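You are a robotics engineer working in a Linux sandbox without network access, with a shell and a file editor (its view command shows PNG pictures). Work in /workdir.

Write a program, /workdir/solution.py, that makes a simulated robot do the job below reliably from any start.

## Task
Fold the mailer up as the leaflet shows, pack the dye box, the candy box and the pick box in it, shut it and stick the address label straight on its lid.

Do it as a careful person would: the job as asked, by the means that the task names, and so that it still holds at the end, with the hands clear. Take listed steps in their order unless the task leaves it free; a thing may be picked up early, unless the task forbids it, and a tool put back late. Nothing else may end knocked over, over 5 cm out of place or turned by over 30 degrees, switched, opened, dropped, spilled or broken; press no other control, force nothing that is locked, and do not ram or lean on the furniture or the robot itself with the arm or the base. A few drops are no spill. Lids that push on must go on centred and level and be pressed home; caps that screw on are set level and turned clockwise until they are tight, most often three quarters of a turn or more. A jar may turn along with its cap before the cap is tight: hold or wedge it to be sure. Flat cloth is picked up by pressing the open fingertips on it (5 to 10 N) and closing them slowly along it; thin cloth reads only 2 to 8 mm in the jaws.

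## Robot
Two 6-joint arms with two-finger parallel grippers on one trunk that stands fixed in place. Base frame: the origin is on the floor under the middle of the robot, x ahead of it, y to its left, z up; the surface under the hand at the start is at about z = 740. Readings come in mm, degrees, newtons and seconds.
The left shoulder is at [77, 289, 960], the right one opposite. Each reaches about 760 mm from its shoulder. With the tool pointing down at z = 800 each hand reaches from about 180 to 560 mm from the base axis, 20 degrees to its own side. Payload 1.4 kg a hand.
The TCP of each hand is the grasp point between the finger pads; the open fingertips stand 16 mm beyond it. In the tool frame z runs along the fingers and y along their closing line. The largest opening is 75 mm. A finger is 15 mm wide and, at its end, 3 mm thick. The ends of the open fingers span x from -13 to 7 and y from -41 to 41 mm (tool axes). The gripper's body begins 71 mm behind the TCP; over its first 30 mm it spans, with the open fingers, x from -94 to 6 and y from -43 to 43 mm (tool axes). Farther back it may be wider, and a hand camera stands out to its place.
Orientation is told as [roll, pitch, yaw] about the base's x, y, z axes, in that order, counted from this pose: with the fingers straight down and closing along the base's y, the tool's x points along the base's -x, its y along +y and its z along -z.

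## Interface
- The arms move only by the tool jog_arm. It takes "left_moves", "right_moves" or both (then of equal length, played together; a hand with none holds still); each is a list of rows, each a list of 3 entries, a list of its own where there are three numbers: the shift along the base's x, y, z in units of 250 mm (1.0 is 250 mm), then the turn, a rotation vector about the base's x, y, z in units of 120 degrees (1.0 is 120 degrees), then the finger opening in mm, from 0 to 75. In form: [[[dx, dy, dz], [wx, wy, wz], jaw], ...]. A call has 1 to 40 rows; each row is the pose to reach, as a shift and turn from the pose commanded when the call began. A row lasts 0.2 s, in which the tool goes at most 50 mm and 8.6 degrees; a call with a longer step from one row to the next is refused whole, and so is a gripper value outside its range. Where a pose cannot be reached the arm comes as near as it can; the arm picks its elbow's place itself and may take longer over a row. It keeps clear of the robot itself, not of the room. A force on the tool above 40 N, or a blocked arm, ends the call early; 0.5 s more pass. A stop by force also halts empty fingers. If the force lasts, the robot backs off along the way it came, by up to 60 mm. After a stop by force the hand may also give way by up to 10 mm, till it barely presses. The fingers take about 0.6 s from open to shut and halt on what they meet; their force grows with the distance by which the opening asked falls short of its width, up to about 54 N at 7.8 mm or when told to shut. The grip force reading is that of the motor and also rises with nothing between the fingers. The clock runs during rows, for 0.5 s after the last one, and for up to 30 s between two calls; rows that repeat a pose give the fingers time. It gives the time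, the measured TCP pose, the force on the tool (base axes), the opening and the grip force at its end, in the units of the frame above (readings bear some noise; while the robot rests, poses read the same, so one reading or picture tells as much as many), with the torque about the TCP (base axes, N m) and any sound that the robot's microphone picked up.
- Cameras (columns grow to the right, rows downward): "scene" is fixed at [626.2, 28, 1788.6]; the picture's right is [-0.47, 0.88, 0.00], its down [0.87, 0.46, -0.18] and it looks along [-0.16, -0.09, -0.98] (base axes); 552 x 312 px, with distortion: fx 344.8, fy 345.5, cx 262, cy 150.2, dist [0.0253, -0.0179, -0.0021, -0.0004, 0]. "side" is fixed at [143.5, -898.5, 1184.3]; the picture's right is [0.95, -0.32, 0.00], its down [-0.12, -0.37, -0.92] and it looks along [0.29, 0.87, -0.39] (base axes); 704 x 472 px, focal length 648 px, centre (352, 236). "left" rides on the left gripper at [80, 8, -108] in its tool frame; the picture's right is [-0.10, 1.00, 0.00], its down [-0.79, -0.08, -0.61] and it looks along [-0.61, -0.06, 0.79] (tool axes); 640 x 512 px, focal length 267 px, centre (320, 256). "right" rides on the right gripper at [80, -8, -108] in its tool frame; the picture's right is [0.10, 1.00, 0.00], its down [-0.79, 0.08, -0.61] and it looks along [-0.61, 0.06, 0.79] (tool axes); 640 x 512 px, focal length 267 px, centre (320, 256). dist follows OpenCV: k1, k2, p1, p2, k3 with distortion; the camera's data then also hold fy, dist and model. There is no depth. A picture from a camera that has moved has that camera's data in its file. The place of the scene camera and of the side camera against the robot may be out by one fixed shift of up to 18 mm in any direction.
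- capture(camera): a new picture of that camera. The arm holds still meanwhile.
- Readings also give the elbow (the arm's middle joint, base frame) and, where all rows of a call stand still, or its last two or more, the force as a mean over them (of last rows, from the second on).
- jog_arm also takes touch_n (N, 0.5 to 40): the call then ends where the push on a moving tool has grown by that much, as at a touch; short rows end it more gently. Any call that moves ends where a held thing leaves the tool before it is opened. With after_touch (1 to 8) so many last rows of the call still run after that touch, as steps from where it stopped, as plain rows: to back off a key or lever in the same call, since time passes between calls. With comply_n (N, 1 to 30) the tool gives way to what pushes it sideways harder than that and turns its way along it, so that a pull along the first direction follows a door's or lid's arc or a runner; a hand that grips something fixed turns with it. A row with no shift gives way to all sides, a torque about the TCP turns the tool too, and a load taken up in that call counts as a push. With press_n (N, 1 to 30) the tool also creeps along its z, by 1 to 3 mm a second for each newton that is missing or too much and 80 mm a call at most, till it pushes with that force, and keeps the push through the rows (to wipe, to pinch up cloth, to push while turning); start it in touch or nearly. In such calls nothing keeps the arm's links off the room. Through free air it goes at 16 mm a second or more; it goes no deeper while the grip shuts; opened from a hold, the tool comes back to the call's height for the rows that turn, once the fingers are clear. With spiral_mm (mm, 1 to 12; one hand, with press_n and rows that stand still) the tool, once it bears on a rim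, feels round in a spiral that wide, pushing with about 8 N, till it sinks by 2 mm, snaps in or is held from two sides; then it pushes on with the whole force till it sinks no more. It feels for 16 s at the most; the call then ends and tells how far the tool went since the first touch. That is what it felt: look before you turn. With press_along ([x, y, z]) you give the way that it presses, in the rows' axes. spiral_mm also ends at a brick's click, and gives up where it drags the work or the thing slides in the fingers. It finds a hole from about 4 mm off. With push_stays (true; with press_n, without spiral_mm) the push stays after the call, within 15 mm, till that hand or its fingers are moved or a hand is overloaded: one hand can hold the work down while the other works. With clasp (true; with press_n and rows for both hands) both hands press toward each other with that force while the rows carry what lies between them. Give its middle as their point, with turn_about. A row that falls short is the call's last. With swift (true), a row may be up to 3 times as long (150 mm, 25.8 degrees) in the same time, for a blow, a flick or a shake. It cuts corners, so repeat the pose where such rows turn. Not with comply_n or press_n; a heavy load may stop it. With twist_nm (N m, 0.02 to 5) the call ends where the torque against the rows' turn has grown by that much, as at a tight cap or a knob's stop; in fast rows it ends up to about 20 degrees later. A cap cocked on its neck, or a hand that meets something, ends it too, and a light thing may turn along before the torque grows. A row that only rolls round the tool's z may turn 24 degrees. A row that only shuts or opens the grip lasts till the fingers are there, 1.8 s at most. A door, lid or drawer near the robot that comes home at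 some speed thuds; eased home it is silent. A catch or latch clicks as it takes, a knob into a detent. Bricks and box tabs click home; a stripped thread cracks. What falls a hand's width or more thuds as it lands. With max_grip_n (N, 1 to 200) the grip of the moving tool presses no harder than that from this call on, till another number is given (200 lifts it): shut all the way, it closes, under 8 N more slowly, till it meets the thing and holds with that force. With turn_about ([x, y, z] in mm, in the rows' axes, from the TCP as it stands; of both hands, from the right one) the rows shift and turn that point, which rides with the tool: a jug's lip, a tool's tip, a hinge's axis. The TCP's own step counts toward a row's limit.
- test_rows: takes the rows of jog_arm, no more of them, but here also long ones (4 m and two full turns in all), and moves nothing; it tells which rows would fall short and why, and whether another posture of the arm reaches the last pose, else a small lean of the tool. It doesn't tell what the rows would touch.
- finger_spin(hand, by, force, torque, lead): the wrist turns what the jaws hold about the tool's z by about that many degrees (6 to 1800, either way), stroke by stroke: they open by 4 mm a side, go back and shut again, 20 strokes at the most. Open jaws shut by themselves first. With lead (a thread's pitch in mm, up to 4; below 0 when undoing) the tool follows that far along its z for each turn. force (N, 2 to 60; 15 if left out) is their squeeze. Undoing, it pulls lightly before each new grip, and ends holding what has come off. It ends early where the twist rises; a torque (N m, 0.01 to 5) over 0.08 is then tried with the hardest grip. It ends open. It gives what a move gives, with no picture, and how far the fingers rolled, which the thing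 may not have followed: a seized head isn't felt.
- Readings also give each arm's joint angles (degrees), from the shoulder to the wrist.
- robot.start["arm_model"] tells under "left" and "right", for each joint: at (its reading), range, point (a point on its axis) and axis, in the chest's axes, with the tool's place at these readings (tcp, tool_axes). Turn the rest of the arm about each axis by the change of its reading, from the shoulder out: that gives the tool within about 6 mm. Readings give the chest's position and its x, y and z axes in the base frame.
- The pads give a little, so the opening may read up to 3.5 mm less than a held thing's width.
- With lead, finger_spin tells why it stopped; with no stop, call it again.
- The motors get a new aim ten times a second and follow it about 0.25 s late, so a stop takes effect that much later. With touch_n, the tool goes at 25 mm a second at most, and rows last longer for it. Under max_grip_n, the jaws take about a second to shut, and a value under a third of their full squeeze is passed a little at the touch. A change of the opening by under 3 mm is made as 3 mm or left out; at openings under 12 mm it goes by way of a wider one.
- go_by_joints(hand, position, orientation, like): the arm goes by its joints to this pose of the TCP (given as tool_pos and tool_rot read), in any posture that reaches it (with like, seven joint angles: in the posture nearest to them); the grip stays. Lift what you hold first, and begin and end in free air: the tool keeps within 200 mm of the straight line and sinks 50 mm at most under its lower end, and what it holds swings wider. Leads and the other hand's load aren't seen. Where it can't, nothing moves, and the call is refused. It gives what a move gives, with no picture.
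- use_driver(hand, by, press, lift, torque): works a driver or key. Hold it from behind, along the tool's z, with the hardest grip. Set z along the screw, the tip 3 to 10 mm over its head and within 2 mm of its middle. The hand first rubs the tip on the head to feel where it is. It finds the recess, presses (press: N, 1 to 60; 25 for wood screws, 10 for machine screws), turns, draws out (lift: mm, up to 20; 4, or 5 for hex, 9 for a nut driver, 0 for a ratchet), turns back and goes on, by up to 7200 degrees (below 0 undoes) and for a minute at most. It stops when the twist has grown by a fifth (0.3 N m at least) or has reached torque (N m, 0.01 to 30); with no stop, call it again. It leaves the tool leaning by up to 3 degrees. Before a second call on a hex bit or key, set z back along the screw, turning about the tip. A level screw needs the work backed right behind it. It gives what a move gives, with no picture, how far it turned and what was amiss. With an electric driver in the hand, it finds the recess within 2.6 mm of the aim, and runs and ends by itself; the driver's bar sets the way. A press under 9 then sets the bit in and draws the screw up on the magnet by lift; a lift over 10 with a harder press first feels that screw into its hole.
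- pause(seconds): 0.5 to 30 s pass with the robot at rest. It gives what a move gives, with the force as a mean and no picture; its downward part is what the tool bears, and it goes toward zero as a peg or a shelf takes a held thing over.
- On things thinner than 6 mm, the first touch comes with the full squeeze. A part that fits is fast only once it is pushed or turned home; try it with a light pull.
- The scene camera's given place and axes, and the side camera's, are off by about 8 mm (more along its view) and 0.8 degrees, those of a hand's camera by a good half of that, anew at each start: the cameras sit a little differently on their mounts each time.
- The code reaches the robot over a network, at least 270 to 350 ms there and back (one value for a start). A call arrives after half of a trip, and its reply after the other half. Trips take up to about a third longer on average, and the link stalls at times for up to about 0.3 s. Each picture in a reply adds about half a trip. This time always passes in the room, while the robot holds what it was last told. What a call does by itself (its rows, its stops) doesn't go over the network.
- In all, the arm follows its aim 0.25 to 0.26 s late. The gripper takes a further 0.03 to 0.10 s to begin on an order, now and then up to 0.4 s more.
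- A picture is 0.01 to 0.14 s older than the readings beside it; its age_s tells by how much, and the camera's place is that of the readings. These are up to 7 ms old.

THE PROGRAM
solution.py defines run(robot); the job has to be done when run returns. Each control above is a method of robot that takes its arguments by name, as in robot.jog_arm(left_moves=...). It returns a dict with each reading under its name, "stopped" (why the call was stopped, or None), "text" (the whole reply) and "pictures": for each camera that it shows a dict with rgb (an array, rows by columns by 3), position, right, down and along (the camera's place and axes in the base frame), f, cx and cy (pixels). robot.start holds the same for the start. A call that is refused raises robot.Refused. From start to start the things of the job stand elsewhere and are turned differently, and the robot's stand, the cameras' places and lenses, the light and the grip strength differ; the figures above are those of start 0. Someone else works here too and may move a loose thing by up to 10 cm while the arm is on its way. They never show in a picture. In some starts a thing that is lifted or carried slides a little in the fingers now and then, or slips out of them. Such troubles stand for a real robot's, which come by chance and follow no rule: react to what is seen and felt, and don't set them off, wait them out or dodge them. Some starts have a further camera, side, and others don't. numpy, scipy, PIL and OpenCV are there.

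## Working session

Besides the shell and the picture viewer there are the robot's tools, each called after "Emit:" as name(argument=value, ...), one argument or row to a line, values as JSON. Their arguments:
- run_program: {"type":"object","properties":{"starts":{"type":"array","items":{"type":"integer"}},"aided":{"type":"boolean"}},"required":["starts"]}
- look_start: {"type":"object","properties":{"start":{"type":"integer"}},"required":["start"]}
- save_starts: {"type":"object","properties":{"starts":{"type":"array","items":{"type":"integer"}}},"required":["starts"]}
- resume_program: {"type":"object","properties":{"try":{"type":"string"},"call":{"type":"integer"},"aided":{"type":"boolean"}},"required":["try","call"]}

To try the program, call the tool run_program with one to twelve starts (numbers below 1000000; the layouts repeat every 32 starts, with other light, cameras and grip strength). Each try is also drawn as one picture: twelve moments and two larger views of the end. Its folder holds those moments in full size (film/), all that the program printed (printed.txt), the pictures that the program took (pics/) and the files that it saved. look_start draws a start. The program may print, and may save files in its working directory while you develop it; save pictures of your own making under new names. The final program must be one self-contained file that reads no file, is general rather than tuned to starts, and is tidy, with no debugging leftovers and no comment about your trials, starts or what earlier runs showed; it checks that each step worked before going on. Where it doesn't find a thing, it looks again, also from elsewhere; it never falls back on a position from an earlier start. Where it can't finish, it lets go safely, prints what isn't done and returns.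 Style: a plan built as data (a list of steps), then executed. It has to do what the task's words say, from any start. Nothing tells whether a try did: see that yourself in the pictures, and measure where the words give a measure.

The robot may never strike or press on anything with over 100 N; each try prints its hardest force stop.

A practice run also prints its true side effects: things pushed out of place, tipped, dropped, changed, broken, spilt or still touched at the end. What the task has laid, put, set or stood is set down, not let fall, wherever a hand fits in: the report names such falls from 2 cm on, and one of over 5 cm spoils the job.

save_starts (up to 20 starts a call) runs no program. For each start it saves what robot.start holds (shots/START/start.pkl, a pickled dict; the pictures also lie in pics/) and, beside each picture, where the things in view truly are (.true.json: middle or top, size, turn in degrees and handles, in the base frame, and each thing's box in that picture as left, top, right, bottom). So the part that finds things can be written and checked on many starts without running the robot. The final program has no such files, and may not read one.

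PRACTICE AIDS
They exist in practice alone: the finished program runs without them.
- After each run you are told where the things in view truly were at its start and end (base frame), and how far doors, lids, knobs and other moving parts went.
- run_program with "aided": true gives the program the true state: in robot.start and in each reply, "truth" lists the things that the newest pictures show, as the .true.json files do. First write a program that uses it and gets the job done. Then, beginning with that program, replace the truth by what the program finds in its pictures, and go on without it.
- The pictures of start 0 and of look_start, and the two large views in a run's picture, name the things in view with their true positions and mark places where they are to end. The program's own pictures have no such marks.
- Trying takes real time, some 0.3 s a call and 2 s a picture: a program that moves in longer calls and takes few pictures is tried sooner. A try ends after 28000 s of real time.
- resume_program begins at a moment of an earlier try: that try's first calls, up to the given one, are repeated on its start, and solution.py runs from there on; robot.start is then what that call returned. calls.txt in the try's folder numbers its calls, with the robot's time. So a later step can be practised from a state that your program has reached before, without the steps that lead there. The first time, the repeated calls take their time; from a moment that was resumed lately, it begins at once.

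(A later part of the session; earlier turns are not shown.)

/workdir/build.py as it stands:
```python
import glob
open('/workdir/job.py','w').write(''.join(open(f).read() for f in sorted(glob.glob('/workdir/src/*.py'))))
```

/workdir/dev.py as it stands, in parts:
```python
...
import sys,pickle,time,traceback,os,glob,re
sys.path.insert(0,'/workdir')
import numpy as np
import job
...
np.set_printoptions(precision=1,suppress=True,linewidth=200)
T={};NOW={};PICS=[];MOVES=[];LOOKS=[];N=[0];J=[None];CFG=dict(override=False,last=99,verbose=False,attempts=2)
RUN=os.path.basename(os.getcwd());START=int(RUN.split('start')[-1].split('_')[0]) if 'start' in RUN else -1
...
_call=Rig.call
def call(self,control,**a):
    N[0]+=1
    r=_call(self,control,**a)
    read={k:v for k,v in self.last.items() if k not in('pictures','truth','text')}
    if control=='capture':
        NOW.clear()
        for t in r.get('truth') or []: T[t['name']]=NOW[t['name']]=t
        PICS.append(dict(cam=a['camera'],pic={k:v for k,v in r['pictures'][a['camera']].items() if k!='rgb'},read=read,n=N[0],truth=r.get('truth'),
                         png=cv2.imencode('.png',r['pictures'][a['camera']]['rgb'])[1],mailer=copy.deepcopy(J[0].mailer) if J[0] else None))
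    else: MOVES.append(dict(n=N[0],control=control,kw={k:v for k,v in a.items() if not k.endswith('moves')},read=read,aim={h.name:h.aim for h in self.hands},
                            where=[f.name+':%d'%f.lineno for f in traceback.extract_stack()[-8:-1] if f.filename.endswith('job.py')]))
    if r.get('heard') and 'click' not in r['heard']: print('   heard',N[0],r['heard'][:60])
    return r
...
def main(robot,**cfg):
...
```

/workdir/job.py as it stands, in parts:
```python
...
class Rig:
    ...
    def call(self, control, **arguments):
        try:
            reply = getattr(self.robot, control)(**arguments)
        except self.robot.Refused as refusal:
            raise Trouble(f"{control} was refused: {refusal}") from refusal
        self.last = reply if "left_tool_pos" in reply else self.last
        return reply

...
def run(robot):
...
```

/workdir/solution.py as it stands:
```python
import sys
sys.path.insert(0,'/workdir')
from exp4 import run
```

```bash
cd /workdir; grep -h -o "real [0-9]*" runs/138_*/printed.txt | tr '\n' ' '; nproc; cat > pack.py <<'EOF'
"""writes solution.py = job.py embedded + dev logging (development only)"""
import sys
args=sys.argv[1] if len(sys.argv)>1 else 'attempts=2'
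src=open('/workdir/job.py').read();dev=open('/workdir/dev.py').read().replace("sys.path.insert(0,'/workdir')\n","")
open('/workdir/solution.py','w').write("import sys,types\nSRC=%r\n_m=types.ModuleType('job');sys.modules['job']=_m;exec(compile(SRC,'job.py','exec'),_m.__dict__)\n"%src+dev+"\ndef run(robot): main(robot,%s)\n"%args)
EOF
python3 - <<'EOF'
s=open('/workdir/dev.py').read()
if 'T0=time' not in s:
    s=s.replace("def call(self,control,**a):\n    N[0]+=1\n","T0=time.time()\ndef call(self,control,**a):\n    N[0]+=1\n    if time.time()-T0>CFG.get('cap',1e9) and not CFG.get('capped'): CFG['capped']=1;raise RuntimeError('time cap')\n")
    open('/workdir/dev.py','w').write(s)
EOF
python3 pack.py 'attempts=3,cap=2700'; python3 -c "
import importlib.util,os
os.chdir('/tmp')
sp=importlib.util.spec_from_file_location('s','/workdir/solution.py');m=importlib.util.module_from_spec(sp);sp.loader.exec_module(m);print(m.run,len(m.PLAN))"; rm -rf old/src_141; cp -r src old/src_141
```

```text
real 2457 real 2624 real 2647 real 2540 real 2602 real 2755 real 2241 real 1867 real 3100 real 978 real 2548 real 2029 2
<function run at 0x7f4adf6f4ea0> 26
```

```bash
cd /workdir; python3 pack.py 'attempts=3,cap=3000'
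```

```text
(no output)
```

Emit:
run_program(
  starts=[128,129,130,131,132,133,134,135,136,137,138,139],
  aided=true,
)

```text
start 128: the program ran to its end; ended at 1532 s after 699 calls; force stops 0; side effects: none; picture: runs/141_start128/film.png
truly, at the start (base frame, mm): mailer middle [522.0, -44.0, 741.0], turned 79.0 degrees; dye box middle [301.0, 245.0, 748.0], turned -142.0 degrees; mailer inside top [518.0, -43.0, 743.0], turned 79.0 degrees; candy box middle [424.0, 231.0, 748.0], turned 67.0 degrees; pick box middle [357.0, -392.0, 748.0], turned 43.0 degrees; address label middle [571.0, -367.0, 815.0], turned -100.0 degrees; mailer left back ear middle [407.0, -150.0, 741.0], turned to 0.0 degrees (shut 90.0, open 0.0); mailer left lid wing middle [316.0, -124.0, 741.0], turned to 0.0 degrees (shut 90.0, open 0.0); mailer tuck flap middle [252.0, 9.0, 741.0], turned to -0.0 degrees (shut 90.0, open 0.0); mailer left wall top middle [488.0, -218.0, 741.0], turned to 0.0 degrees (shut 90.0, open 0.0); mailer left outer wall middle [495.0, -180.0, 741.0], turned to -0.0 degrees (shut 90.0, open 0.0); mailer left inner wall middle [481.0, -255.0, 741.0], turned to 0.0 degrees (shut 90.0, open 0.0); mailer right lid wing middle [362.0, 108.0, 741.0], turned to 0.0 degrees (shut 90.0, open 0.0); mailer lid middle [339.0, -8.0, 741.0], turned to -0.0 degrees (shut 90.0, open 0.0); mailer back wall middle [430.0, -26.0, 741.0], turned to -0.0 degrees (shut 90.0, open 0.0); mailer right back ear middle [455.0, 98.0, 741.0], turned to 0.0 degrees (shut 90.0, open 0.0)
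truly, at the end (base frame, mm): address label middle [392.0, -75.0, 811.0], turned -97.0 degrees; fresh egg middle [318.0, 356.0, 772.0], turned -90.0 degrees; fresh egg middle [390.0, 356.0, 772.0], turned -90.0 degrees; fresh egg middle [318.0, 418.0, 772.0], turned -90.0 degrees; fresh egg middle [390.0, 418.0, 772.0], turned -90.0 degrees; pulp tray middle [354.0, 418.0, 749.0], turned -90.0 degrees; mailer right wall top middle [389.0, -176.0, 812.0], turned to 80.7 degrees (shut 90.0, open 0.0); fresh egg middle [318.0, 480.0, 772.0], turned -90.0 degrees; fresh egg middle [390.0, 480.0, 772.0], turned -90.0 degrees; mailer right outer wall middle [388.0, -179.0, 777.0], turned to 89.7 degrees (shut 90.0, open 0.0); mailer right lid wing middle [391.0, -168.0, 783.0], turned to 89.2 degrees (shut 90.0, open 0.0); mailer right inner wall middle [389.0, -172.0, 778.0], turned to 98.6 degrees (shut 90.0, open 0.0); cooker lid middle [537.0, 428.0, 778.0], turned -88.0 degrees; water beaker middle [432.0, 538.0, 773.0], turned -90.0 degrees; mailer lid middle [402.0, -76.0, 809.0], turned to 91.3 degrees (shut 90.0, open 0.0); label feeder middle [606.0, -374.0, 777.0], turned -100.0 degrees
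truly, parts that move: mailer left back ear turns from 90 (shut) to 0 (open) degrees: 0 at the start, 0 to 158.7 on the way, 89.5 at the end; mailer left lid wing turns from 90 (shut) to 0 (open) degrees: 0 at the start, 0 to 160.1 on the way, 89.2 at the end; mailer tuck flap turns from 90 (shut) to 0 (open) degrees: -0 at the start, -1 to 148.5 on the way, 88.4 at the end; mailer left wall top turns from 90 (shut) to 0 (open) degrees: 0 at the start, -1.1 to 98.1 on the way, 82.1 at the end; mailer left outer wall turns from 90 (shut) to 0 (open) degrees: -0 at the start, -0.4 to 90.2 on the way, 89.7 at the end; mailer left inner wall turns from 90 (shut) to 0 (open) degrees: 0 at the start, 0 to 107.8 on the way, 97.2 at the end; mailer right lid wing turns from 90 (shut) to 0 (open) degrees: 0 at the start, 0 to 159.8 on the way, 89.2 at the end; mailer lid turns from 90 (shut) to 0 (open) degrees: -0 at the start, -11.9 to 91.5 on the way, 91.3 at the end
0:n45    look 31 n 109 share 0.96 LBE 15/20
1:n172 2:n236 3:n249 4:n267 5:n282 6:n304 7:n349 8:n367 9:n384 10:n391 11:n402 12:n413 13:n415 14:n429 15:n464 16:n487 17:n510 18:n534 19:n556 20:n578 21:n607    look 104 n 614 share 0.74 L -1/nan TF 89/82
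22:n634 23:n645 24:n664    find_label_over p111 (([-0.9, -8.7], 1.5), 'true', (([0.2, -10.0], 0.0), 811.0))
25:n697
end M 395,-76,-97 d-7,-0,-0 LBE=90 LLW=89 LWT=82 LOW=90 LIW=97 RBE=90 BW=91 RLW=89 L=91 ROW=90 RWT=81 TF=88 RIW=99 RFE=90 FW=89 LFE=90 real 2746

start 129: the program ran to its end; ended at 1538 s after 724 calls; force stops 1, the hardest at 40 N; side effects: none; picture: runs/141_start129/film.png
truly, at the start (base frame, mm): mailer middle [521.0, -17.0, 741.0], turned 122.0 degrees; dye box middle [288.0, 94.0, 748.0], turned 103.0 degrees; mailer inside top [517.0, -19.0, 743.0], turned 122.0 degrees; candy box middle [382.0, 253.0, 748.0], turned -131.0 degrees; pick box middle [309.0, -342.0, 748.0], turned 108.0 degrees; address label middle [439.0, -350.0, 815.0], turned -115.0 degrees; mailer right back ear middle [375.0, 41.0, 741.0], turned to 0.0 degrees (shut 90.0, open 0.0); mailer right inner wall middle [406.0, 165.0, 741.0], turned to 0.0 degrees (shut 90.0, open 0.0); mailer right wall top middle [426.0, 133.0, 741.0], turned to 0.0 degrees (shut 90.0, open 0.0); mailer right outer wall middle [447.0, 100.0, 741.0], turned to -0.0 degrees (shut 90.0, open 0.0); mailer right lid wing middle [300.0, -16.0, 741.0], turned to 0.0 degrees (shut 90.0, open 0.0); mailer tuck flap middle [288.0, -164.0, 741.0], turned to -0.0 degrees (shut 90.0, open 0.0); mailer lid middle [363.0, -116.0, 741.0], turned to -0.0 degrees (shut 90.0, open 0.0); fresh egg middle [340.0, 356.0, 772.0], turned -90.0 degrees; mailer left lid wing middle [426.0, -216.0, 741.0], turned to 0.0 degrees (shut 90.0, open 0.0); fresh egg middle [268.0, 356.0, 772.0], turned -90.0 degrees
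truly, at the end (base frame, mm): address label middle [384.0, -36.0, 811.0], turned -91.0 degrees; fresh egg middle [340.0, 356.0, 772.0], turned -90.0 degrees; fresh egg middle [268.0, 356.0, 772.0], turned -90.0 degrees; fresh egg middle [340.0, 418.0, 772.0], turned -90.0 degrees; fresh egg middle [268.0, 418.0, 772.0], turned -90.0 degrees; label feeder middle [463.0, -374.0, 777.0], turned -115.0 degrees; pulp tray middle [304.0, 418.0, 749.0], turned -90.0 degrees; fresh egg middle [340.0, 480.0, 772.0], turned -90.0 degrees; fresh egg middle [268.0, 480.0, 772.0], turned -90.0 degrees; cooker lid middle [487.0, 428.0, 778.0], turned -88.0 degrees; mailer right wall top middle [389.0, -133.0, 812.0], turned to 81.2 degrees (shut 90.0, open 0.0); mailer right outer wall middle [389.0, -136.0, 777.0], turned to 89.7 degrees (shut 90.0, open 0.0); water beaker middle [382.0, 538.0, 773.0], turned -90.0 degrees; mailer right inner wall middle [389.0, -129.0, 778.0], turned to 98.2 degrees (shut 90.0, open 0.0); mailer right lid wing middle [390.0, -125.0, 783.0], turned to 89.2 degrees (shut 90.0, open 0.0); rack handle middle [257.0, 555.0, 762.0], turned -90.0 degrees
truly, parts that move: mailer right back ear turns from 90 (shut) to 0 (open) degrees: 0 at the start, 0 to 159.7 on the way, 89.5 at the end; mailer right inner wall turns from 90 (shut) to 0 (open) degrees: 0 at the start, 0 to 110.4 on the way, 98.2 at the end; mailer right wall top turns from 90 (shut) to 0 (open) degrees: 0 at the start, -0.8 to 95.1 on the way, 81.2 at the end; mailer right outer wall turns from 90 (shut) to 0 (open) degrees: -0 at the start, -0.9 to 90.4 on the way, 89.7 at the end; mailer right lid wing turns from 90 (shut) to 0 (open) degrees: 0 at the start, 0 to 161.7 on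 the way, 89.2 at the end; mailer tuck flap turns from 90 (shut) to 0 (open) degrees: -0 at the start, -0.4 to 148.4 on the way, 88.5 at the end; mailer lid turns from 90 (shut) to 0 (open) degrees: -0 at the start, -11.3 to 91.3 on the way, 91.2 at the end; mailer left lid wing turns from 90 (shut) to 0 (open) degrees: 0 at the start, 0 to 160.1 on the way, 89.2 at the end
0:n45    look 34 n 141 share 0.90 RBE 73/67
1:n150 2:n168 3:n181 4:n243 5:n257 Could not crease the front wall: the front wall stays flat
   n 280 ['crease_front_wall:1712']
6:n310 7:n353 8:n370 9:n387 10:n394 11:n405 12:n416 13:n418 While rolling the right wall: the right hand was stopped: stopped in row 4 (right hand): the force on the tool passed its limit at 40 N (the readings are from after the stop); the commanded pose is now the measured one
14:n442 15:n480 16:n503    drag_box p80 ('candy box', 0, '264,256')
17:n535 18:n559 19:n581 20:n605 21:n634 22:n659 23:n670 24:n689    find_label_over p111 (([1.0, -4.0], -1.5), 'true', (([3.0, -5.0], -1.0), 811.0))
25:n722
end M 379,-33,-91 d-10,-0,-1 RIW=98 RWT=81 RFE=90 TF=88 L=91 LLW=89 LBE=90 RBE=90 ROW=90 BW=91 RLW=89 FW=89 LOW=90 LWT=84 LFE=90 LIW=96 real 2750

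start 130: the program ran to its end; ended at 1627 s after 798 calls; force stops 0; side effects: none; picture: runs/141_start130/film.png
truly, at the start (base frame, mm): mailer middle [328.0, -88.0, 741.0], turned -100.0 degrees; dye box middle [214.0, 207.0, 748.0], turned -166.0 degrees; mailer inside top [332.0, -88.0, 743.0], turned -100.0 degrees; candy box middle [497.0, 121.0, 748.0], turned -159.0 degrees; pick box middle [346.0, -429.0, 748.0], turned 7.0 degrees; address label middle [457.0, -404.0, 815.0], turned -84.0 degrees; mailer left front ear middle [259.0, 53.0, 741.0], turned to -0.0 degrees (shut 90.0, open 0.0); mailer left outer wall middle [353.0, 49.0, 741.0], turned to -0.0 degrees (shut 90.0, open 0.0); mailer left wall top middle [360.0, 86.0, 741.0], turned to 0.0 degrees (shut 90.0, open 0.0); mailer front wall middle [235.0, -71.0, 741.0], turned to 0.0 degrees (shut 90.0, open 0.0); mailer left inner wall middle [366.0, 123.0, 741.0], turned to 0.0 degrees (shut 90.0, open 0.0); mailer left back ear middle [442.0, 20.0, 741.0], turned to 0.0 degrees (shut 90.0, open 0.0); mailer right wall top middle [296.0, -262.0, 741.0], turned to 0.0 degrees (shut 90.0, open 0.0); mailer right inner wall middle [289.0, -299.0, 741.0], turned to 0.0 degrees (shut 90.0, open 0.0); mailer right outer wall middle [303.0, -224.0, 741.0], turned to -0.0 degrees (shut 90.0, open 0.0); mailer right front ear middle [214.0, -195.0, 741.0], turned to -0.0 degrees (shut 90.0, open 0.0)
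truly, at the end (base frame, mm): address label middle [362.0, -53.0, 811.0], turned -116.0 degrees; fresh egg middle [290.0, 368.0, 772.0], turned -90.0 degrees; fresh egg middle [290.0, 306.0, 772.0], turned -90.0 degrees; fresh egg middle [290.0, 430.0, 772.0], turned -90.0 degrees; fresh egg middle [218.0, 368.0, 772.0], turned -90.0 degrees; fresh egg middle [218.0, 306.0, 772.0], turned -90.0 degrees; cooker lid middle [437.0, 378.0, 778.0], turned -88.0 degrees; pulp tray middle [254.0, 368.0, 749.0], turned -90.0 degrees; fresh egg middle [218.0, 430.0, 772.0], turned -90.0 degrees; mailer right wall top middle [348.0, -153.0, 812.0], turned to 82.2 degrees (shut 90.0, open 0.0); water beaker middle [332.0, 488.0, 773.0], turned -90.0 degrees; label feeder middle [492.0, -401.0, 777.0], turned -84.0 degrees; mailer right outer wall middle [347.0, -156.0, 777.0], turned to 89.7 degrees (shut 90.0, open 0.0); mailer right lid wing middle [351.0, -146.0, 783.0], turned to 89.2 degrees (shut 90.0, open 0.0); mailer right inner wall middle [349.0, -149.0, 778.0], turned to 97.2 degrees (shut 90.0, open 0.0); rack handle middle [207.0, 505.0, 762.0], turned -90.0 degrees
truly, parts that move: mailer left front ear turns from 90 (shut) to 0 (open) degrees: -0 at the start, -46.2 to 157.5 on the way, 89.5 at the end; mailer left outer wall turns from 90 (shut) to 0 (open) degrees: -0 at the start, -2.4 to 90.4 on the way, 89.7 at the end; mailer left wall top turns from 90 (shut) to 0 (open) degrees: 0 at the start, -0.5 to 80.6 on the way, 78.7 at the end; mailer front wall turns from 90 (shut) to 0 (open) degrees: 0 at the start, 0 to 152.8 on the way, 89.4 at the end; mailer left inner wall turns from 90 (shut) to 0 (open) degrees: 0 at the start, 0 to 137.9 on the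 way, 100.5 at the end; mailer left back ear turns from 90 (shut) to 0 (open) degrees: 0 at the start, 0 to 158.8 on the way, 89.5 at the end; mailer right wall top turns from 90 (shut) to 0 (open) degrees: 0 at the start, -1.2 to 97.6 on the way, 82.2 at the end; mailer right inner wall turns from 90 (shut) to 0 (open) degrees: 0 at the start, 0 to 109.5 on the way, 97.2 at the end
0:n47 1:n140 2:n200 3:n214    look 46 n 229 share 0.93 LBE 92/87
4:n233 5:n259 6:n281 7:n324 8:n342 9:n359 10:n366 11:n377 12:n388 13:n390 14:n404    look 67 n 406 share 0.52 
15:n445 16:n468 17:n491 Could not pack the pick box: the right hand does not get to where it is sent
   n 505 ['pack_box:2207', 'put_in_mailer:2156', 'travel:412']
   heard 512 thud
Could not pack the pick box: the pick box is not where it was
   n 543 ['pack_box:2204', 'park_box:2102', 'look_for_box:1949']
18:n590 19:n612 Could not fold the left wing: jog_arm was refused: row 14 steps farther than a row can; nothing moved
   n 621 ['fold_wing:2295', 'look:1198', 'picture:1179']
Could not fold the left wing: jog_arm was refused: row 15 steps farther than a row can; nothing moved
   n 639 ['fold_wing:2295', 'look:1198', 'picture:1179']
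20:n670 21:n699 22:n724 23:n735 24:n754    find_label_over p129 (([-1.8, -7.6], -12.0), 'true', (([-0.1, -8.2], -13.0), 811.0))
Could not press the label down: the label does not lie straight on the lid
   n 758 ['press_label:2495']
   find_label_over p132 (([-1.9, -7.6], -12.0), 'true', (([-0.1, -8.2], -13.0), 811.0))
Could not press the label down: the label does not lie straight on the lid
   n 772 ['press_label:2495']
   find_label_over p135 (([-1.8, -7.6], -12.0), 'true', (([-0.1, -8.2], -13.0), 811.0))
Could not press the label down: the label does not lie straight on the lid
   n 786 ['press_label:2495']
FAILED 25 n 796 RuntimeError('step') []
end M 381,-56,-103 d11,-1,0 RWT=82 RIW=97 ROW=90 RLW=89 LOW=90 FW=89 LFE=90 LWT=79 BW=91 LBE=90 LIW=100 RFE=90 LLW=89 RBE=90 L=91 TF=89 real 2926

start 131: the program ran to its end; ended at 1452 s after 685 calls; force stops 0; side effects: none; picture: runs/141_start131/film.png
truly, at the start (base frame, mm): mailer middle [424.0, -26.0, 741.0], turned -99.0 degrees; dye box middle [614.0, 205.0, 748.0], turned -121.0 degrees; mailer inside top [428.0, -27.0, 743.0], turned -99.0 degrees; candy box middle [496.0, 313.0, 748.0], turned -177.0 degrees; pick box middle [371.0, -345.0, 748.0], turned -115.0 degrees; address label middle [547.0, -272.0, 815.0], turned -117.0 degrees; mailer left front ear middle [352.0, 113.0, 741.0], turned to -0.0 degrees (shut 90.0, open 0.0); mailer right outer wall middle [403.0, -163.0, 741.0], turned to -0.0 degrees (shut 90.0, open 0.0); mailer right front ear middle [313.0, -137.0, 741.0], turned to -0.0 degrees (shut 90.0, open 0.0); mailer right wall top middle [397.0, -201.0, 741.0], turned to 0.0 degrees (shut 90.0, open 0.0); mailer right inner wall middle [391.0, -238.0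, 741.0], turned to 0.0 degrees (shut 90.0, open 0.0); mailer front wall middle [331.0, -12.0, 741.0], turned to 0.0 degrees (shut 90.0, open 0.0); mailer left outer wall middle [445.0, 110.0, 741.0], turned to -0.0 degrees (shut 90.0, open 0.0); mailer right back ear middle [496.0, -166.0, 741.0], turned to 0.0 degrees (shut 90.0, open 0.0); mailer left wall top middle [451.0, 148.0, 741.0], turned to 0.0 degrees (shut 90.0, open 0.0); mailer left inner wall middle [457.0, 186.0, 741.0], turned to 0.0 degrees (shut 90.0, open 0.0)
truly, at the end (base frame, mm): mailer middle [398.0, -21.0, 741.0], turned -96.0 degrees; address label middle [397.0, -24.0, 811.0], turned -96.0 degrees; fresh egg middle [318.0, 406.0, 772.0], turned -90.0 degrees; fresh egg middle [390.0, 406.0, 772.0], turned -90.0 degrees; fresh egg middle [318.0, 468.0, 772.0], turned -90.0 degrees; fresh egg middle [390.0, 468.0, 772.0], turned -90.0 degrees; pulp tray middle [354.0, 468.0, 749.0], turned -90.0 degrees; fresh egg middle [318.0, 530.0, 772.0], turned -90.0 degrees; mailer right wall top middle [387.0, -120.0, 812.0], turned to 81.1 degrees (shut 90.0, open 0.0); mailer right outer wall middle [387.0, -124.0, 777.0], turned to 89.7 degrees (shut 90.0, open 0.0); mailer right inner wall middle [388.0, -116.0, 778.0], turned to 98.3 degrees (shut 90.0, open 0.0); mailer right lid wing middle [389.0, -113.0, 783.0], turned to 89.2 degrees (shut 90.0, open 0.0); cooker lid middle [537.0, 478.0, 778.0], turned -88.0 degrees; label feeder middle [579.0, -288.0, 777.0], turned -117.0 degrees; mailer left wall top middle [409.0, 79.0, 812.0], turned to 80.8 degrees (shut 90.0, open 0.0); rack handle middle [307.0, 605.0, 762.0], turned -90.0 degrees
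truly, parts that move: mailer left front ear turns from 90 (shut) to 0 (open) degrees: -0 at the start, -43.1 to 157.2 on the way, 89.5 at the end; mailer right outer wall turns from 90 (shut) to 0 (open) degrees: -0 at the start, -0.7 to 90.2 on the way, 89.7 at the end; mailer right front ear turns from 90 (shut) to 0 (open) degrees: -0 at the start, -43.1 to 157.3 on the way, 89.5 at the end; mailer right wall top turns from 90 (shut) to 0 (open) degrees: 0 at the start, -1.1 to 97.6 on the way, 81.1 at the end; mailer right inner wall turns from 90 (shut) to 0 (open) degrees: 0 at the start, 0 to 109.4 on the way, 98.3 at the end; mailer front wall turns from 90 (shut) to 0 (open) degrees: 0 at the start, 0 to 152 on the way, 89.3 at the end; mailer left outer wall turns from 90 (shut) to 0 (open) degrees: -0 at the start, -0.1 to 90.3 on the way, 89.7 at the end; mailer right back ear turns from 90 (shut) to 0 (open) degrees: 0 at the start, 0 to 159.1 on the way, 89.5 at the end
0:n45 1:n138 2:n200 3:n214 4:n233 5:n246    look 49 n 248 share 0.96 LBE 92/87
6:n266 7:n309    look 57 n 324 share 0.85 FW 86/85 RFE 92/87
8:n326 9:n342 10:n349 11:n360 12:n371 13:n373 14:n390 15:n426 16:n449 17:n488 18:n514 19:n536 20:n562 21:n591    look 103 n 598 share 0.82 L -2/nan TF 90/82
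22:n618 23:n629 24:n648    look 109 n 650 share 0.42 
   find_label_over p111 (([0.8, 2.1], 0.0), 'true', (([3.1, -0.7], 0.0), 811.0))
25:n683
end M 394,-23,-96 d-4,-2,-0 ROW=90 RFE=90 RWT=81 RIW=98 LIW=98 RBE=90 LWT=81 FW=89 LOW=90 LFE=90 LBE=90 BW=91 LLW=89 L=91 RLW=89 TF=88 real 2607

start 132: the program ran to its end; ended at 1468 s after 691 calls; force stops 0; side effects: none; picture: runs/141_start132/film.png
truly, at the start (base frame, mm): mailer middle [340.0, -74.0, 741.0], turned -57.0 degrees; dye box middle [239.0, 252.0, 748.0], turned -1.0 degrees; mailer inside top [343.0, -72.0, 743.0], turned -57.0 degrees; candy box middle [354.0, 263.0, 748.0], turned 7.0 degrees; pick box middle [340.0, -382.0, 748.0], turned 66.0 degrees; address label middle [516.0, -380.0, 815.0], turned -90.0 degrees; mailer right front ear middle [330.0, -231.0, 741.0], turned to -0.0 degrees (shut 90.0, open 0.0); mailer left outer wall middle [265.0, 42.0, 741.0], turned to -0.0 degrees (shut 90.0, open 0.0); mailer left wall top middle [244.0, 75.0, 741.0], turned to 0.0 degrees (shut 90.0, open 0.0); mailer left inner wall middle [224.0, 106.0, 741.0], turned to 0.0 degrees (shut 90.0, open 0.0); mailer left back ear middle [350.0, 82.0, 741.0], turned to 0.0 degrees (shut 90.0, open 0.0); mailer left front ear middle [194.0, -18.0, 741.0], turned to -0.0 degrees (shut 90.0, open 0.0); mailer right outer wall middle [414.0, -191.0, 741.0], turned to -0.0 degrees (shut 90.0, open 0.0); mailer right wall top middle [435.0, -223.0, 741.0], turned to 0.0 degrees (shut 90.0, open 0.0); mailer front wall middle [261.0, -125.0, 741.0], turned to 0.0 degrees (shut 90.0, open 0.0); mailer right inner wall middle [455.0, -255.0, 741.0], turned to 0.0 degrees (shut 90.0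, open 0.0)
truly, at the end (base frame, mm): address label middle [388.0, -81.0, 811.0], turned -100.0 degrees; fresh egg middle [290.0, 357.0, 772.0], turned -90.0 degrees; fresh egg middle [290.0, 419.0, 772.0], turned -90.0 degrees; fresh egg middle [218.0, 357.0, 772.0], turned -90.0 degrees; mailer right wall top middle [372.0, -180.0, 812.0], turned to 80.9 degrees (shut 90.0, open 0.0); fresh egg middle [218.0, 419.0, 772.0], turned -90.0 degrees; pulp tray middle [254.0, 419.0, 749.0], turned -90.0 degrees; fresh egg middle [290.0, 481.0, 772.0], turned -90.0 degrees; cooker lid middle [437.0, 428.0, 778.0], turned -88.0 degrees; mailer right outer wall middle [372.0, -183.0, 777.0], turned to 89.7 degrees (shut 90.0, open 0.0); mailer right lid wing middle [375.0, -173.0, 783.0], turned to 89.2 degrees (shut 90.0, open 0.0); mailer right inner wall middle [373.0, -176.0, 778.0], turned to 98.4 degrees (shut 90.0, open 0.0); fresh egg middle [218.0, 481.0, 772.0], turned -90.0 degrees; water beaker middle [332.0, 538.0, 773.0], turned -90.0 degrees; label feeder middle [551.0, -380.0, 777.0], turned -90.0 degrees; mailer lid middle [393.0, -82.0, 809.0], turned to 91.2 degrees (shut 90.0, open 0.0)
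truly, parts that move: mailer right front ear turns from 90 (shut) to 0 (open) degrees: -0 at the start, -45.4 to 156.6 on the way, 89.5 at the end; mailer left outer wall turns from 90 (shut) to 0 (open) degrees: -0 at the start, -0.5 to 90.3 on the way, 89.7 at the end; mailer left wall top turns from 90 (shut) to 0 (open) degrees: 0 at the start, -1.3 to 98 on the way, 82.4 at the end; mailer left inner wall turns from 90 (shut) to 0 (open) degrees: 0 at the start, 0 to 110 on the way, 97 at the end; mailer left back ear turns from 90 (shut) to 0 (open) degrees: 0 at the start, 0 to 158.1 on the way, 89.5 at the end; mailer left front ear turns from 90 (shut) to 0 (open) degrees: -0 at the start, -45.4 to 157.3 on the way, 89.5 at the end; mailer right outer wall turns from 90 (shut) to 0 (open) degrees: -0 at the start, -0.6 to 90.4 on the way, 89.7 at the end; mailer right wall top turns from 90 (shut) to 0 (open) degrees: 0 at the start, -0.8 to 98 on the way, 80.9 at the end
0:n51 1:n155 2:n172 3:n186 4:n246 5:n259 6:n280 7:n335 8:n352 9:n369 10:n376 11:n387 12:n398 13:n400 14:n418 15:n454 16:n477 17:n504 18:n528    look 92 n 531 share 0.69 L 10/-1 RLW 5/23
19:n550 20:n572 21:n601    look 103 n 606 share 0.78 L -1/nan TF 88/81
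22:n626 23:n637 24:n656    find_label_over p110 (([-1.1, -4.3], 4.5), 'true', (([0.1, -5.1], 2.0), 811.0))
25:n689
end M 396,-87,-102 d3,-5,-0 RFE=90 ROW=90 RWT=81 FW=89 RIW=98 LLW=89 LBE=90 LOW=90 LWT=82 BW=91 LIW=97 LFE=90 L=91 RBE=90 RLW=89 TF=88 real 2653

start 133: the program ran to its end; ended at 1520 s after 704 calls; force stops 0; side effects: none; picture: runs/141_start133/film.png
truly, at the start (base frame, mm): mailer middle [392.0, -123.0, 741.0], turned -113.0 degrees; dye box middle [354.0, 125.0, 748.0], turned 36.0 degrees; mailer inside top [395.0, -124.0, 743.0], turned -113.0 degrees; candy box middle [649.0, 111.0, 748.0], turned -82.0 degrees; pick box middle [461.0, -431.0, 748.0], turned 54.0 degrees; address label middle [598.0, -422.0, 815.0], turned -88.0 degrees; mailer left front ear middle [357.0, 30.0, 741.0], turned to -0.0 degrees (shut 90.0, open 0.0); mailer front wall middle [306.0, -86.0, 741.0], turned to 0.0 degrees (shut 90.0, open 0.0); mailer left outer wall middle [447.0, 5.0, 741.0], turned to -0.0 degrees (shut 90.0, open 0.0); mailer left wall top middle [462.0, 40.0, 741.0], turned to 0.0 degrees (shut 90.0, open 0.0); mailer left inner wall middle [477.0, 74.0, 741.0], turned to 0.0 degrees (shut 90.0, open 0.0); mailer right front ear middle [257.0, -202.0, 741.0], turned to -0.0 degrees (shut 90.0, open 0.0); mailer left back ear middle [527.0, -43.0, 741.0], turned to 0.0 degrees (shut 90.0, open 0.0); mailer right inner wall middle [307.0, -320.0, 741.0], turned to 0.0 degrees (shut 90.0, open 0.0); fresh egg middle [318.0, 306.0, 772.0], turned -90.0 degrees; mailer back wall middle [478.0, -160.0, 741.0], turned to -0.0 degrees (shut 90.0, open 0.0)
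truly, at the end (base frame, mm): address label middle [383.0, -94.0, 811.0], turned -103.0 degrees; fresh egg middle [318.0, 307.0, 772.0], turned -90.0 degrees; fresh egg middle [318.0, 369.0, 772.0], turned -90.0 degrees; fresh egg middle [390.0, 307.0, 772.0], turned -90.0 degrees; fresh egg middle [390.0, 369.0, 772.0], turned -90.0 degrees; fresh egg middle [318.0, 431.0, 772.0], turned -90.0 degrees; pulp tray middle [354.0, 369.0, 749.0], turned -90.0 degrees; fresh egg middle [390.0, 431.0, 772.0], turned -90.0 degrees; mailer right wall top middle [363.0, -190.0, 812.0], turned to 79.9 degrees (shut 90.0, open 0.0); mailer right outer wall middle [362.0, -194.0, 777.0], turned to 89.7 degrees (shut 90.0, open 0.0); mailer right lid wing middle [366.0, -183.0, 783.0], turned to 89.2 degrees (shut 90.0, open 0.0); mailer right inner wall middle [364.0, -187.0, 778.0], turned to 99.4 degrees (shut 90.0, open 0.0); cooker lid middle [537.0, 378.0, 778.0], turned -88.0 degrees; mailer lid middle [388.0, -93.0, 809.0], turned to 91.2 degrees (shut 90.0, open 0.0); mailer back wall middle [444.0, -107.0, 777.0], turned to 91.1 degrees (shut 90.0, open 0.0); mailer tuck flap middle [333.0, -79.0, 775.0], turned to 88.4 degrees (shut 90.0, open 0.0)
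truly, parts that move: mailer left front ear turns from 90 (shut) to 0 (open) degrees: -0 at the start, -44.1 to 157.2 on the way, 89.5 at the end; mailer front wall turns from 90 (shut) to 0 (open) degrees: 0 at the start, 0 to 152.2 on the way, 89.3 at the end; mailer left outer wall turns from 90 (shut) to 0 (open) degrees: -0 at the start, -0.6 to 90.3 on the way, 89.7 at the end; mailer left wall top turns from 90 (shut) to 0 (open) degrees: 0 at the start, -0.2 to 97.5 on the way, 81.8 at the end; mailer left inner wall turns from 90 (shut) to 0 (open) degrees: 0 at the start, 0 to 108.6 on the way, 97.5 at the end; mailer right front ear turns from 90 (shut) to 0 (open) degrees: -0 at the start, -44.1 to 157.3 on the way, 89.5 at the end; mailer left back ear turns from 90 (shut) to 0 (open) degrees: 0 at the start, 0 to 160.5 on the way, 89.5 at the end; mailer right inner wall turns from 90 (shut) to 0 (open) degrees: 0 at the start, 0 to 113.2 on the way, 99.4 at the end
0:n45    drag_box p28 ('candy box', 0, '598,103')
1:n164    look 43 n 179 share 0.77 RBE 93/87
   look 44 n 183 share 0.87 RBE 93/87
2:n183    look 46 n 197 share 0.49 RIW 19/19
3:n199 4:n262 5:n277 6:n299 7:n344 8:n362 9:n379 10:n386 11:n397 12:n408 13:n410 14:n426    look 73 n 430 share 0.48 
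   look 74 n 432 share 0.55 
15:n463    look 79 n 477 share 0.54 
16:n486    look 85 n 500 share 0.53 
17:n509    look 92 n 526 share 0.53 
18:n535    look 97 n 547 share 0.55 L -1/-0
19:n559    look 99 n 562 share 0.52 L 1/nan LLW 1/nan
20:n583    look 104 n 593 share 0.49 L 1/-0 TF -1/nan
   look 105 n 595 share 0.52 L 1/-0 TF 0/nan
21:n614 22:n639 23:n650 24:n669    find_label_over p116 (([1.2, -0.7], 1.5), 'true', (([2.9, -3.4], 1.0), 811.0))
25:n702
end M 383,-88,-103 d-4,5,1 LIW=98 LWT=82 RIW=99 RBE=90 RLW=89 ROW=90 RWT=80 LFE=90 LOW=90 FW=89 LBE=90 BW=91 RFE=90 L=91 LLW=89 TF=89 real 2739

start 134: the program ran to its end; ended at 1486 s after 672 calls; force stops 0; side effects: none; picture: runs/141_start134/film.png
truly, at the start (base frame, mm): mailer middle [320.0, -88.0, 741.0], turned -102.0 degrees; dye box middle [570.0, 247.0, 748.0], turned -51.0 degrees; mailer inside top [324.0, -89.0, 743.0], turned -102.0 degrees; candy box middle [506.0, 139.0, 748.0], turned 84.0 degrees; pick box middle [473.0, -372.0, 748.0], turned -20.0 degrees; address label middle [575.0, -322.0, 815.0], turned -87.0 degrees; fresh egg middle [268.0, 418.0, 772.0], turned -90.0 degrees; fresh egg middle [340.0, 418.0, 772.0], turned -90.0 degrees; fresh egg middle [268.0, 480.0, 772.0], turned -90.0 degrees; fresh egg middle [268.0, 356.0, 772.0], turned -90.0 degrees; fresh egg middle [340.0, 480.0, 772.0], turned -90.0 degrees; fresh egg middle [340.0, 356.0, 772.0], turned -90.0 degrees; pulp tray middle [304.0, 418.0, 749.0], turned -90.0 degrees; rack handle middle [257.0, 555.0, 762.0], turned -90.0 degrees; water beaker middle [382.0, 538.0, 773.0], turned -90.0 degrees; cooker lid middle [487.0, 428.0, 778.0], turned -88.0 degrees
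truly, at the end (base frame, mm): address label middle [395.0, -75.0, 811.0], turned -97.0 degrees; fresh egg middle [340.0, 356.0, 772.0], turned -90.0 degrees; fresh egg middle [268.0, 356.0, 772.0], turned -90.0 degrees; fresh egg middle [340.0, 418.0, 772.0], turned -90.0 degrees; fresh egg middle [268.0, 418.0, 772.0], turned -90.0 degrees; pulp tray middle [304.0, 418.0, 749.0], turned -90.0 degrees; mailer right wall top middle [386.0, -174.0, 812.0], turned to 80.9 degrees (shut 90.0, open 0.0); fresh egg middle [340.0, 480.0, 772.0], turned -90.0 degrees; fresh egg middle [268.0, 480.0, 772.0], turned -90.0 degrees; mailer right outer wall middle [386.0, -178.0, 777.0], turned to 89.7 degrees (shut 90.0, open 0.0); cooker lid middle [487.0, 428.0, 778.0], turned -88.0 degrees; mailer right lid wing middle [389.0, -166.0, 783.0], turned to 90.1 degrees (shut 90.0, open 0.0); mailer right inner wall middle [387.0, -171.0, 778.0], turned to 98.4 degrees (shut 90.0, open 0.0); water beaker middle [382.0, 538.0, 773.0], turned -90.0 degrees; rack handle middle [257.0, 555.0, 762.0], turned -90.0 degrees; mailer lid middle [402.0, -76.0, 809.0], turned to 91.2 degrees (shut 90.0, open 0.0)
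truly, parts that move: mailer left inner wall turns from 90 (shut) to 0 (open) degrees: 0 at the start, 0 to 110.5 on the way, 98.1 at the end; mailer right inner wall turns from 90 (shut) to 0 (open) degrees: 0 at the start, 0 to 110.2 on the way, 98.4 at the end; mailer right wall top turns from 90 (shut) to 0 (open) degrees: 0 at the start, -0.9 to 95.2 on the way, 80.9 at the end; mailer right back ear turns from 90 (shut) to 0 (open) degrees: 0 at the start, 0 to 161.1 on the way, 89.5 at the end; mailer right lid wing turns from 90 (shut) to 0 (open) degrees: 0 at the start, 0 to 161 on the way, 90.1 at the end; mailer right outer wall turns from 90 (shut) to 0 (open) degrees: -0 at the start, -0.2 to 90.1 on the way, 89.7 at the end; mailer left outer wall turns from 90 (shut) to 0 (open) degrees: -0 at the start, -1 to 90.2 on the way, 89.7 at the end; mailer left wall top turns from 90 (shut) to 0 (open) degrees: 0 at the start, -0.4 to 97.9 on the way, 81.2 at the end
0:n47 1:n154 2:n216 3:n229 4:n248 5:n261 6:n282 7:n326 8:n344 9:n361 10:n368 11:n379 12:n390 13:n392 14:n406 15:n439 16:n462 17:n485 18:n509 19:n531 20:n553 21:n582 22:n607 23:n618 24:n637    find_label_over p109 (([1.8, -5.3], 3.0), 'true', (([1.3, -7.9], 2.0), 811.0))
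25:n670
end M 391,-74,-99 d-11,1,0 LIW=98 RIW=98 RLW=90 RBE=90 RWT=81 LOW=90 LWT=81 LFE=90 LBE=90 FW=89 BW=91 RFE=90 ROW=90 LLW=89 L=91 TF=88 real 2731

start 135: the program ran to its end; ended at 1503 s after 703 calls; force stops 1, the hardest at 40 N; side effects: none; picture: runs/141_start135/film.png
truly, at the start (base frame, mm): mailer middle [313.0, -97.0, 741.0], turned -90.0 degrees; dye box middle [461.0, 221.0, 748.0], turned 178.0 degrees; mailer inside top [317.0, -97.0, 743.0], turned -90.0 degrees; candy box middle [470.0, 99.0, 748.0], turned -95.0 degrees; pick box middle [462.0, -398.0, 748.0], turned -116.0 degrees; address label middle [569.0, -409.0, 815.0], turned -86.0 degrees; mailer left outer wall middle [314.0, 42.0, 741.0], turned to -0.0 degrees (shut 90.0, open 0.0); mailer left front ear middle [221.0, 30.0, 741.0], turned to -0.0 degrees (shut 90.0, open 0.0); mailer left wall top middle [314.0, 80.0, 741.0], turned to 0.0 degrees (shut 90.0, open 0.0); mailer left inner wall middle [314.0, 118.0, 741.0], turned to 0.0 degrees (shut 90.0, open 0.0); mailer left back ear middle [406.0, 29.0, 741.0], turned to 0.0 degrees (shut 90.0, open 0.0); mailer right outer wall middle [312.0, -235.0, 741.0], turned to -0.0 degrees (shut 90.0, open 0.0); mailer right wall top middle [312.0, -273.0, 741.0], turned to 0.0 degrees (shut 90.0, open 0.0); mailer front wall middle [219.0, -96.0, 741.0], turned to 0.0 degrees (shut 90.0, open 0.0); mailer right inner wall middle [311.0, -311.0, 741.0], turned to 0.0 degrees (shut 90.0, open 0.0); mailer right front ear middle [219.0, -222.0, 741.0], turned to -0.0 degrees (shut 90.0, open 0.0)
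truly, at the end (base frame, mm): mailer middle [410.0, -89.0, 741.0], turned -104.0 degrees; address label middle [403.0, -90.0, 811.0], turned -106.0 degrees; fresh egg middle [340.0, 306.0, 772.0], turned -90.0 degrees; fresh egg middle [340.0, 368.0, 772.0], turned -90.0 degrees; fresh egg middle [268.0, 306.0, 772.0], turned -90.0 degrees; fresh egg middle [268.0, 368.0, 772.0], turned -90.0 degrees; fresh egg middle [340.0, 430.0, 772.0], turned -90.0 degrees; pulp tray middle [304.0, 368.0, 749.0], turned -90.0 degrees; fresh egg middle [268.0, 430.0, 772.0], turned -90.0 degrees; mailer right wall top middle [385.0, -186.0, 812.0], turned to 83.9 degrees (shut 90.0, open 0.0); cooker lid middle [487.0, 378.0, 778.0], turned -88.0 degrees; water beaker middle [382.0, 488.0, 773.0], turned -90.0 degrees; mailer right outer wall middle [384.0, -189.0, 777.0], turned to 89.6 degrees (shut 90.0, open 0.0); mailer right lid wing middle [388.0, -179.0, 783.0], turned to 89.2 degrees (shut 90.0, open 0.0); mailer right inner wall middle [386.0, -182.0, 778.0], turned to 95.5 degrees (shut 90.0, open 0.0); rack handle middle [257.0, 505.0, 762.0], turned -90.0 degrees
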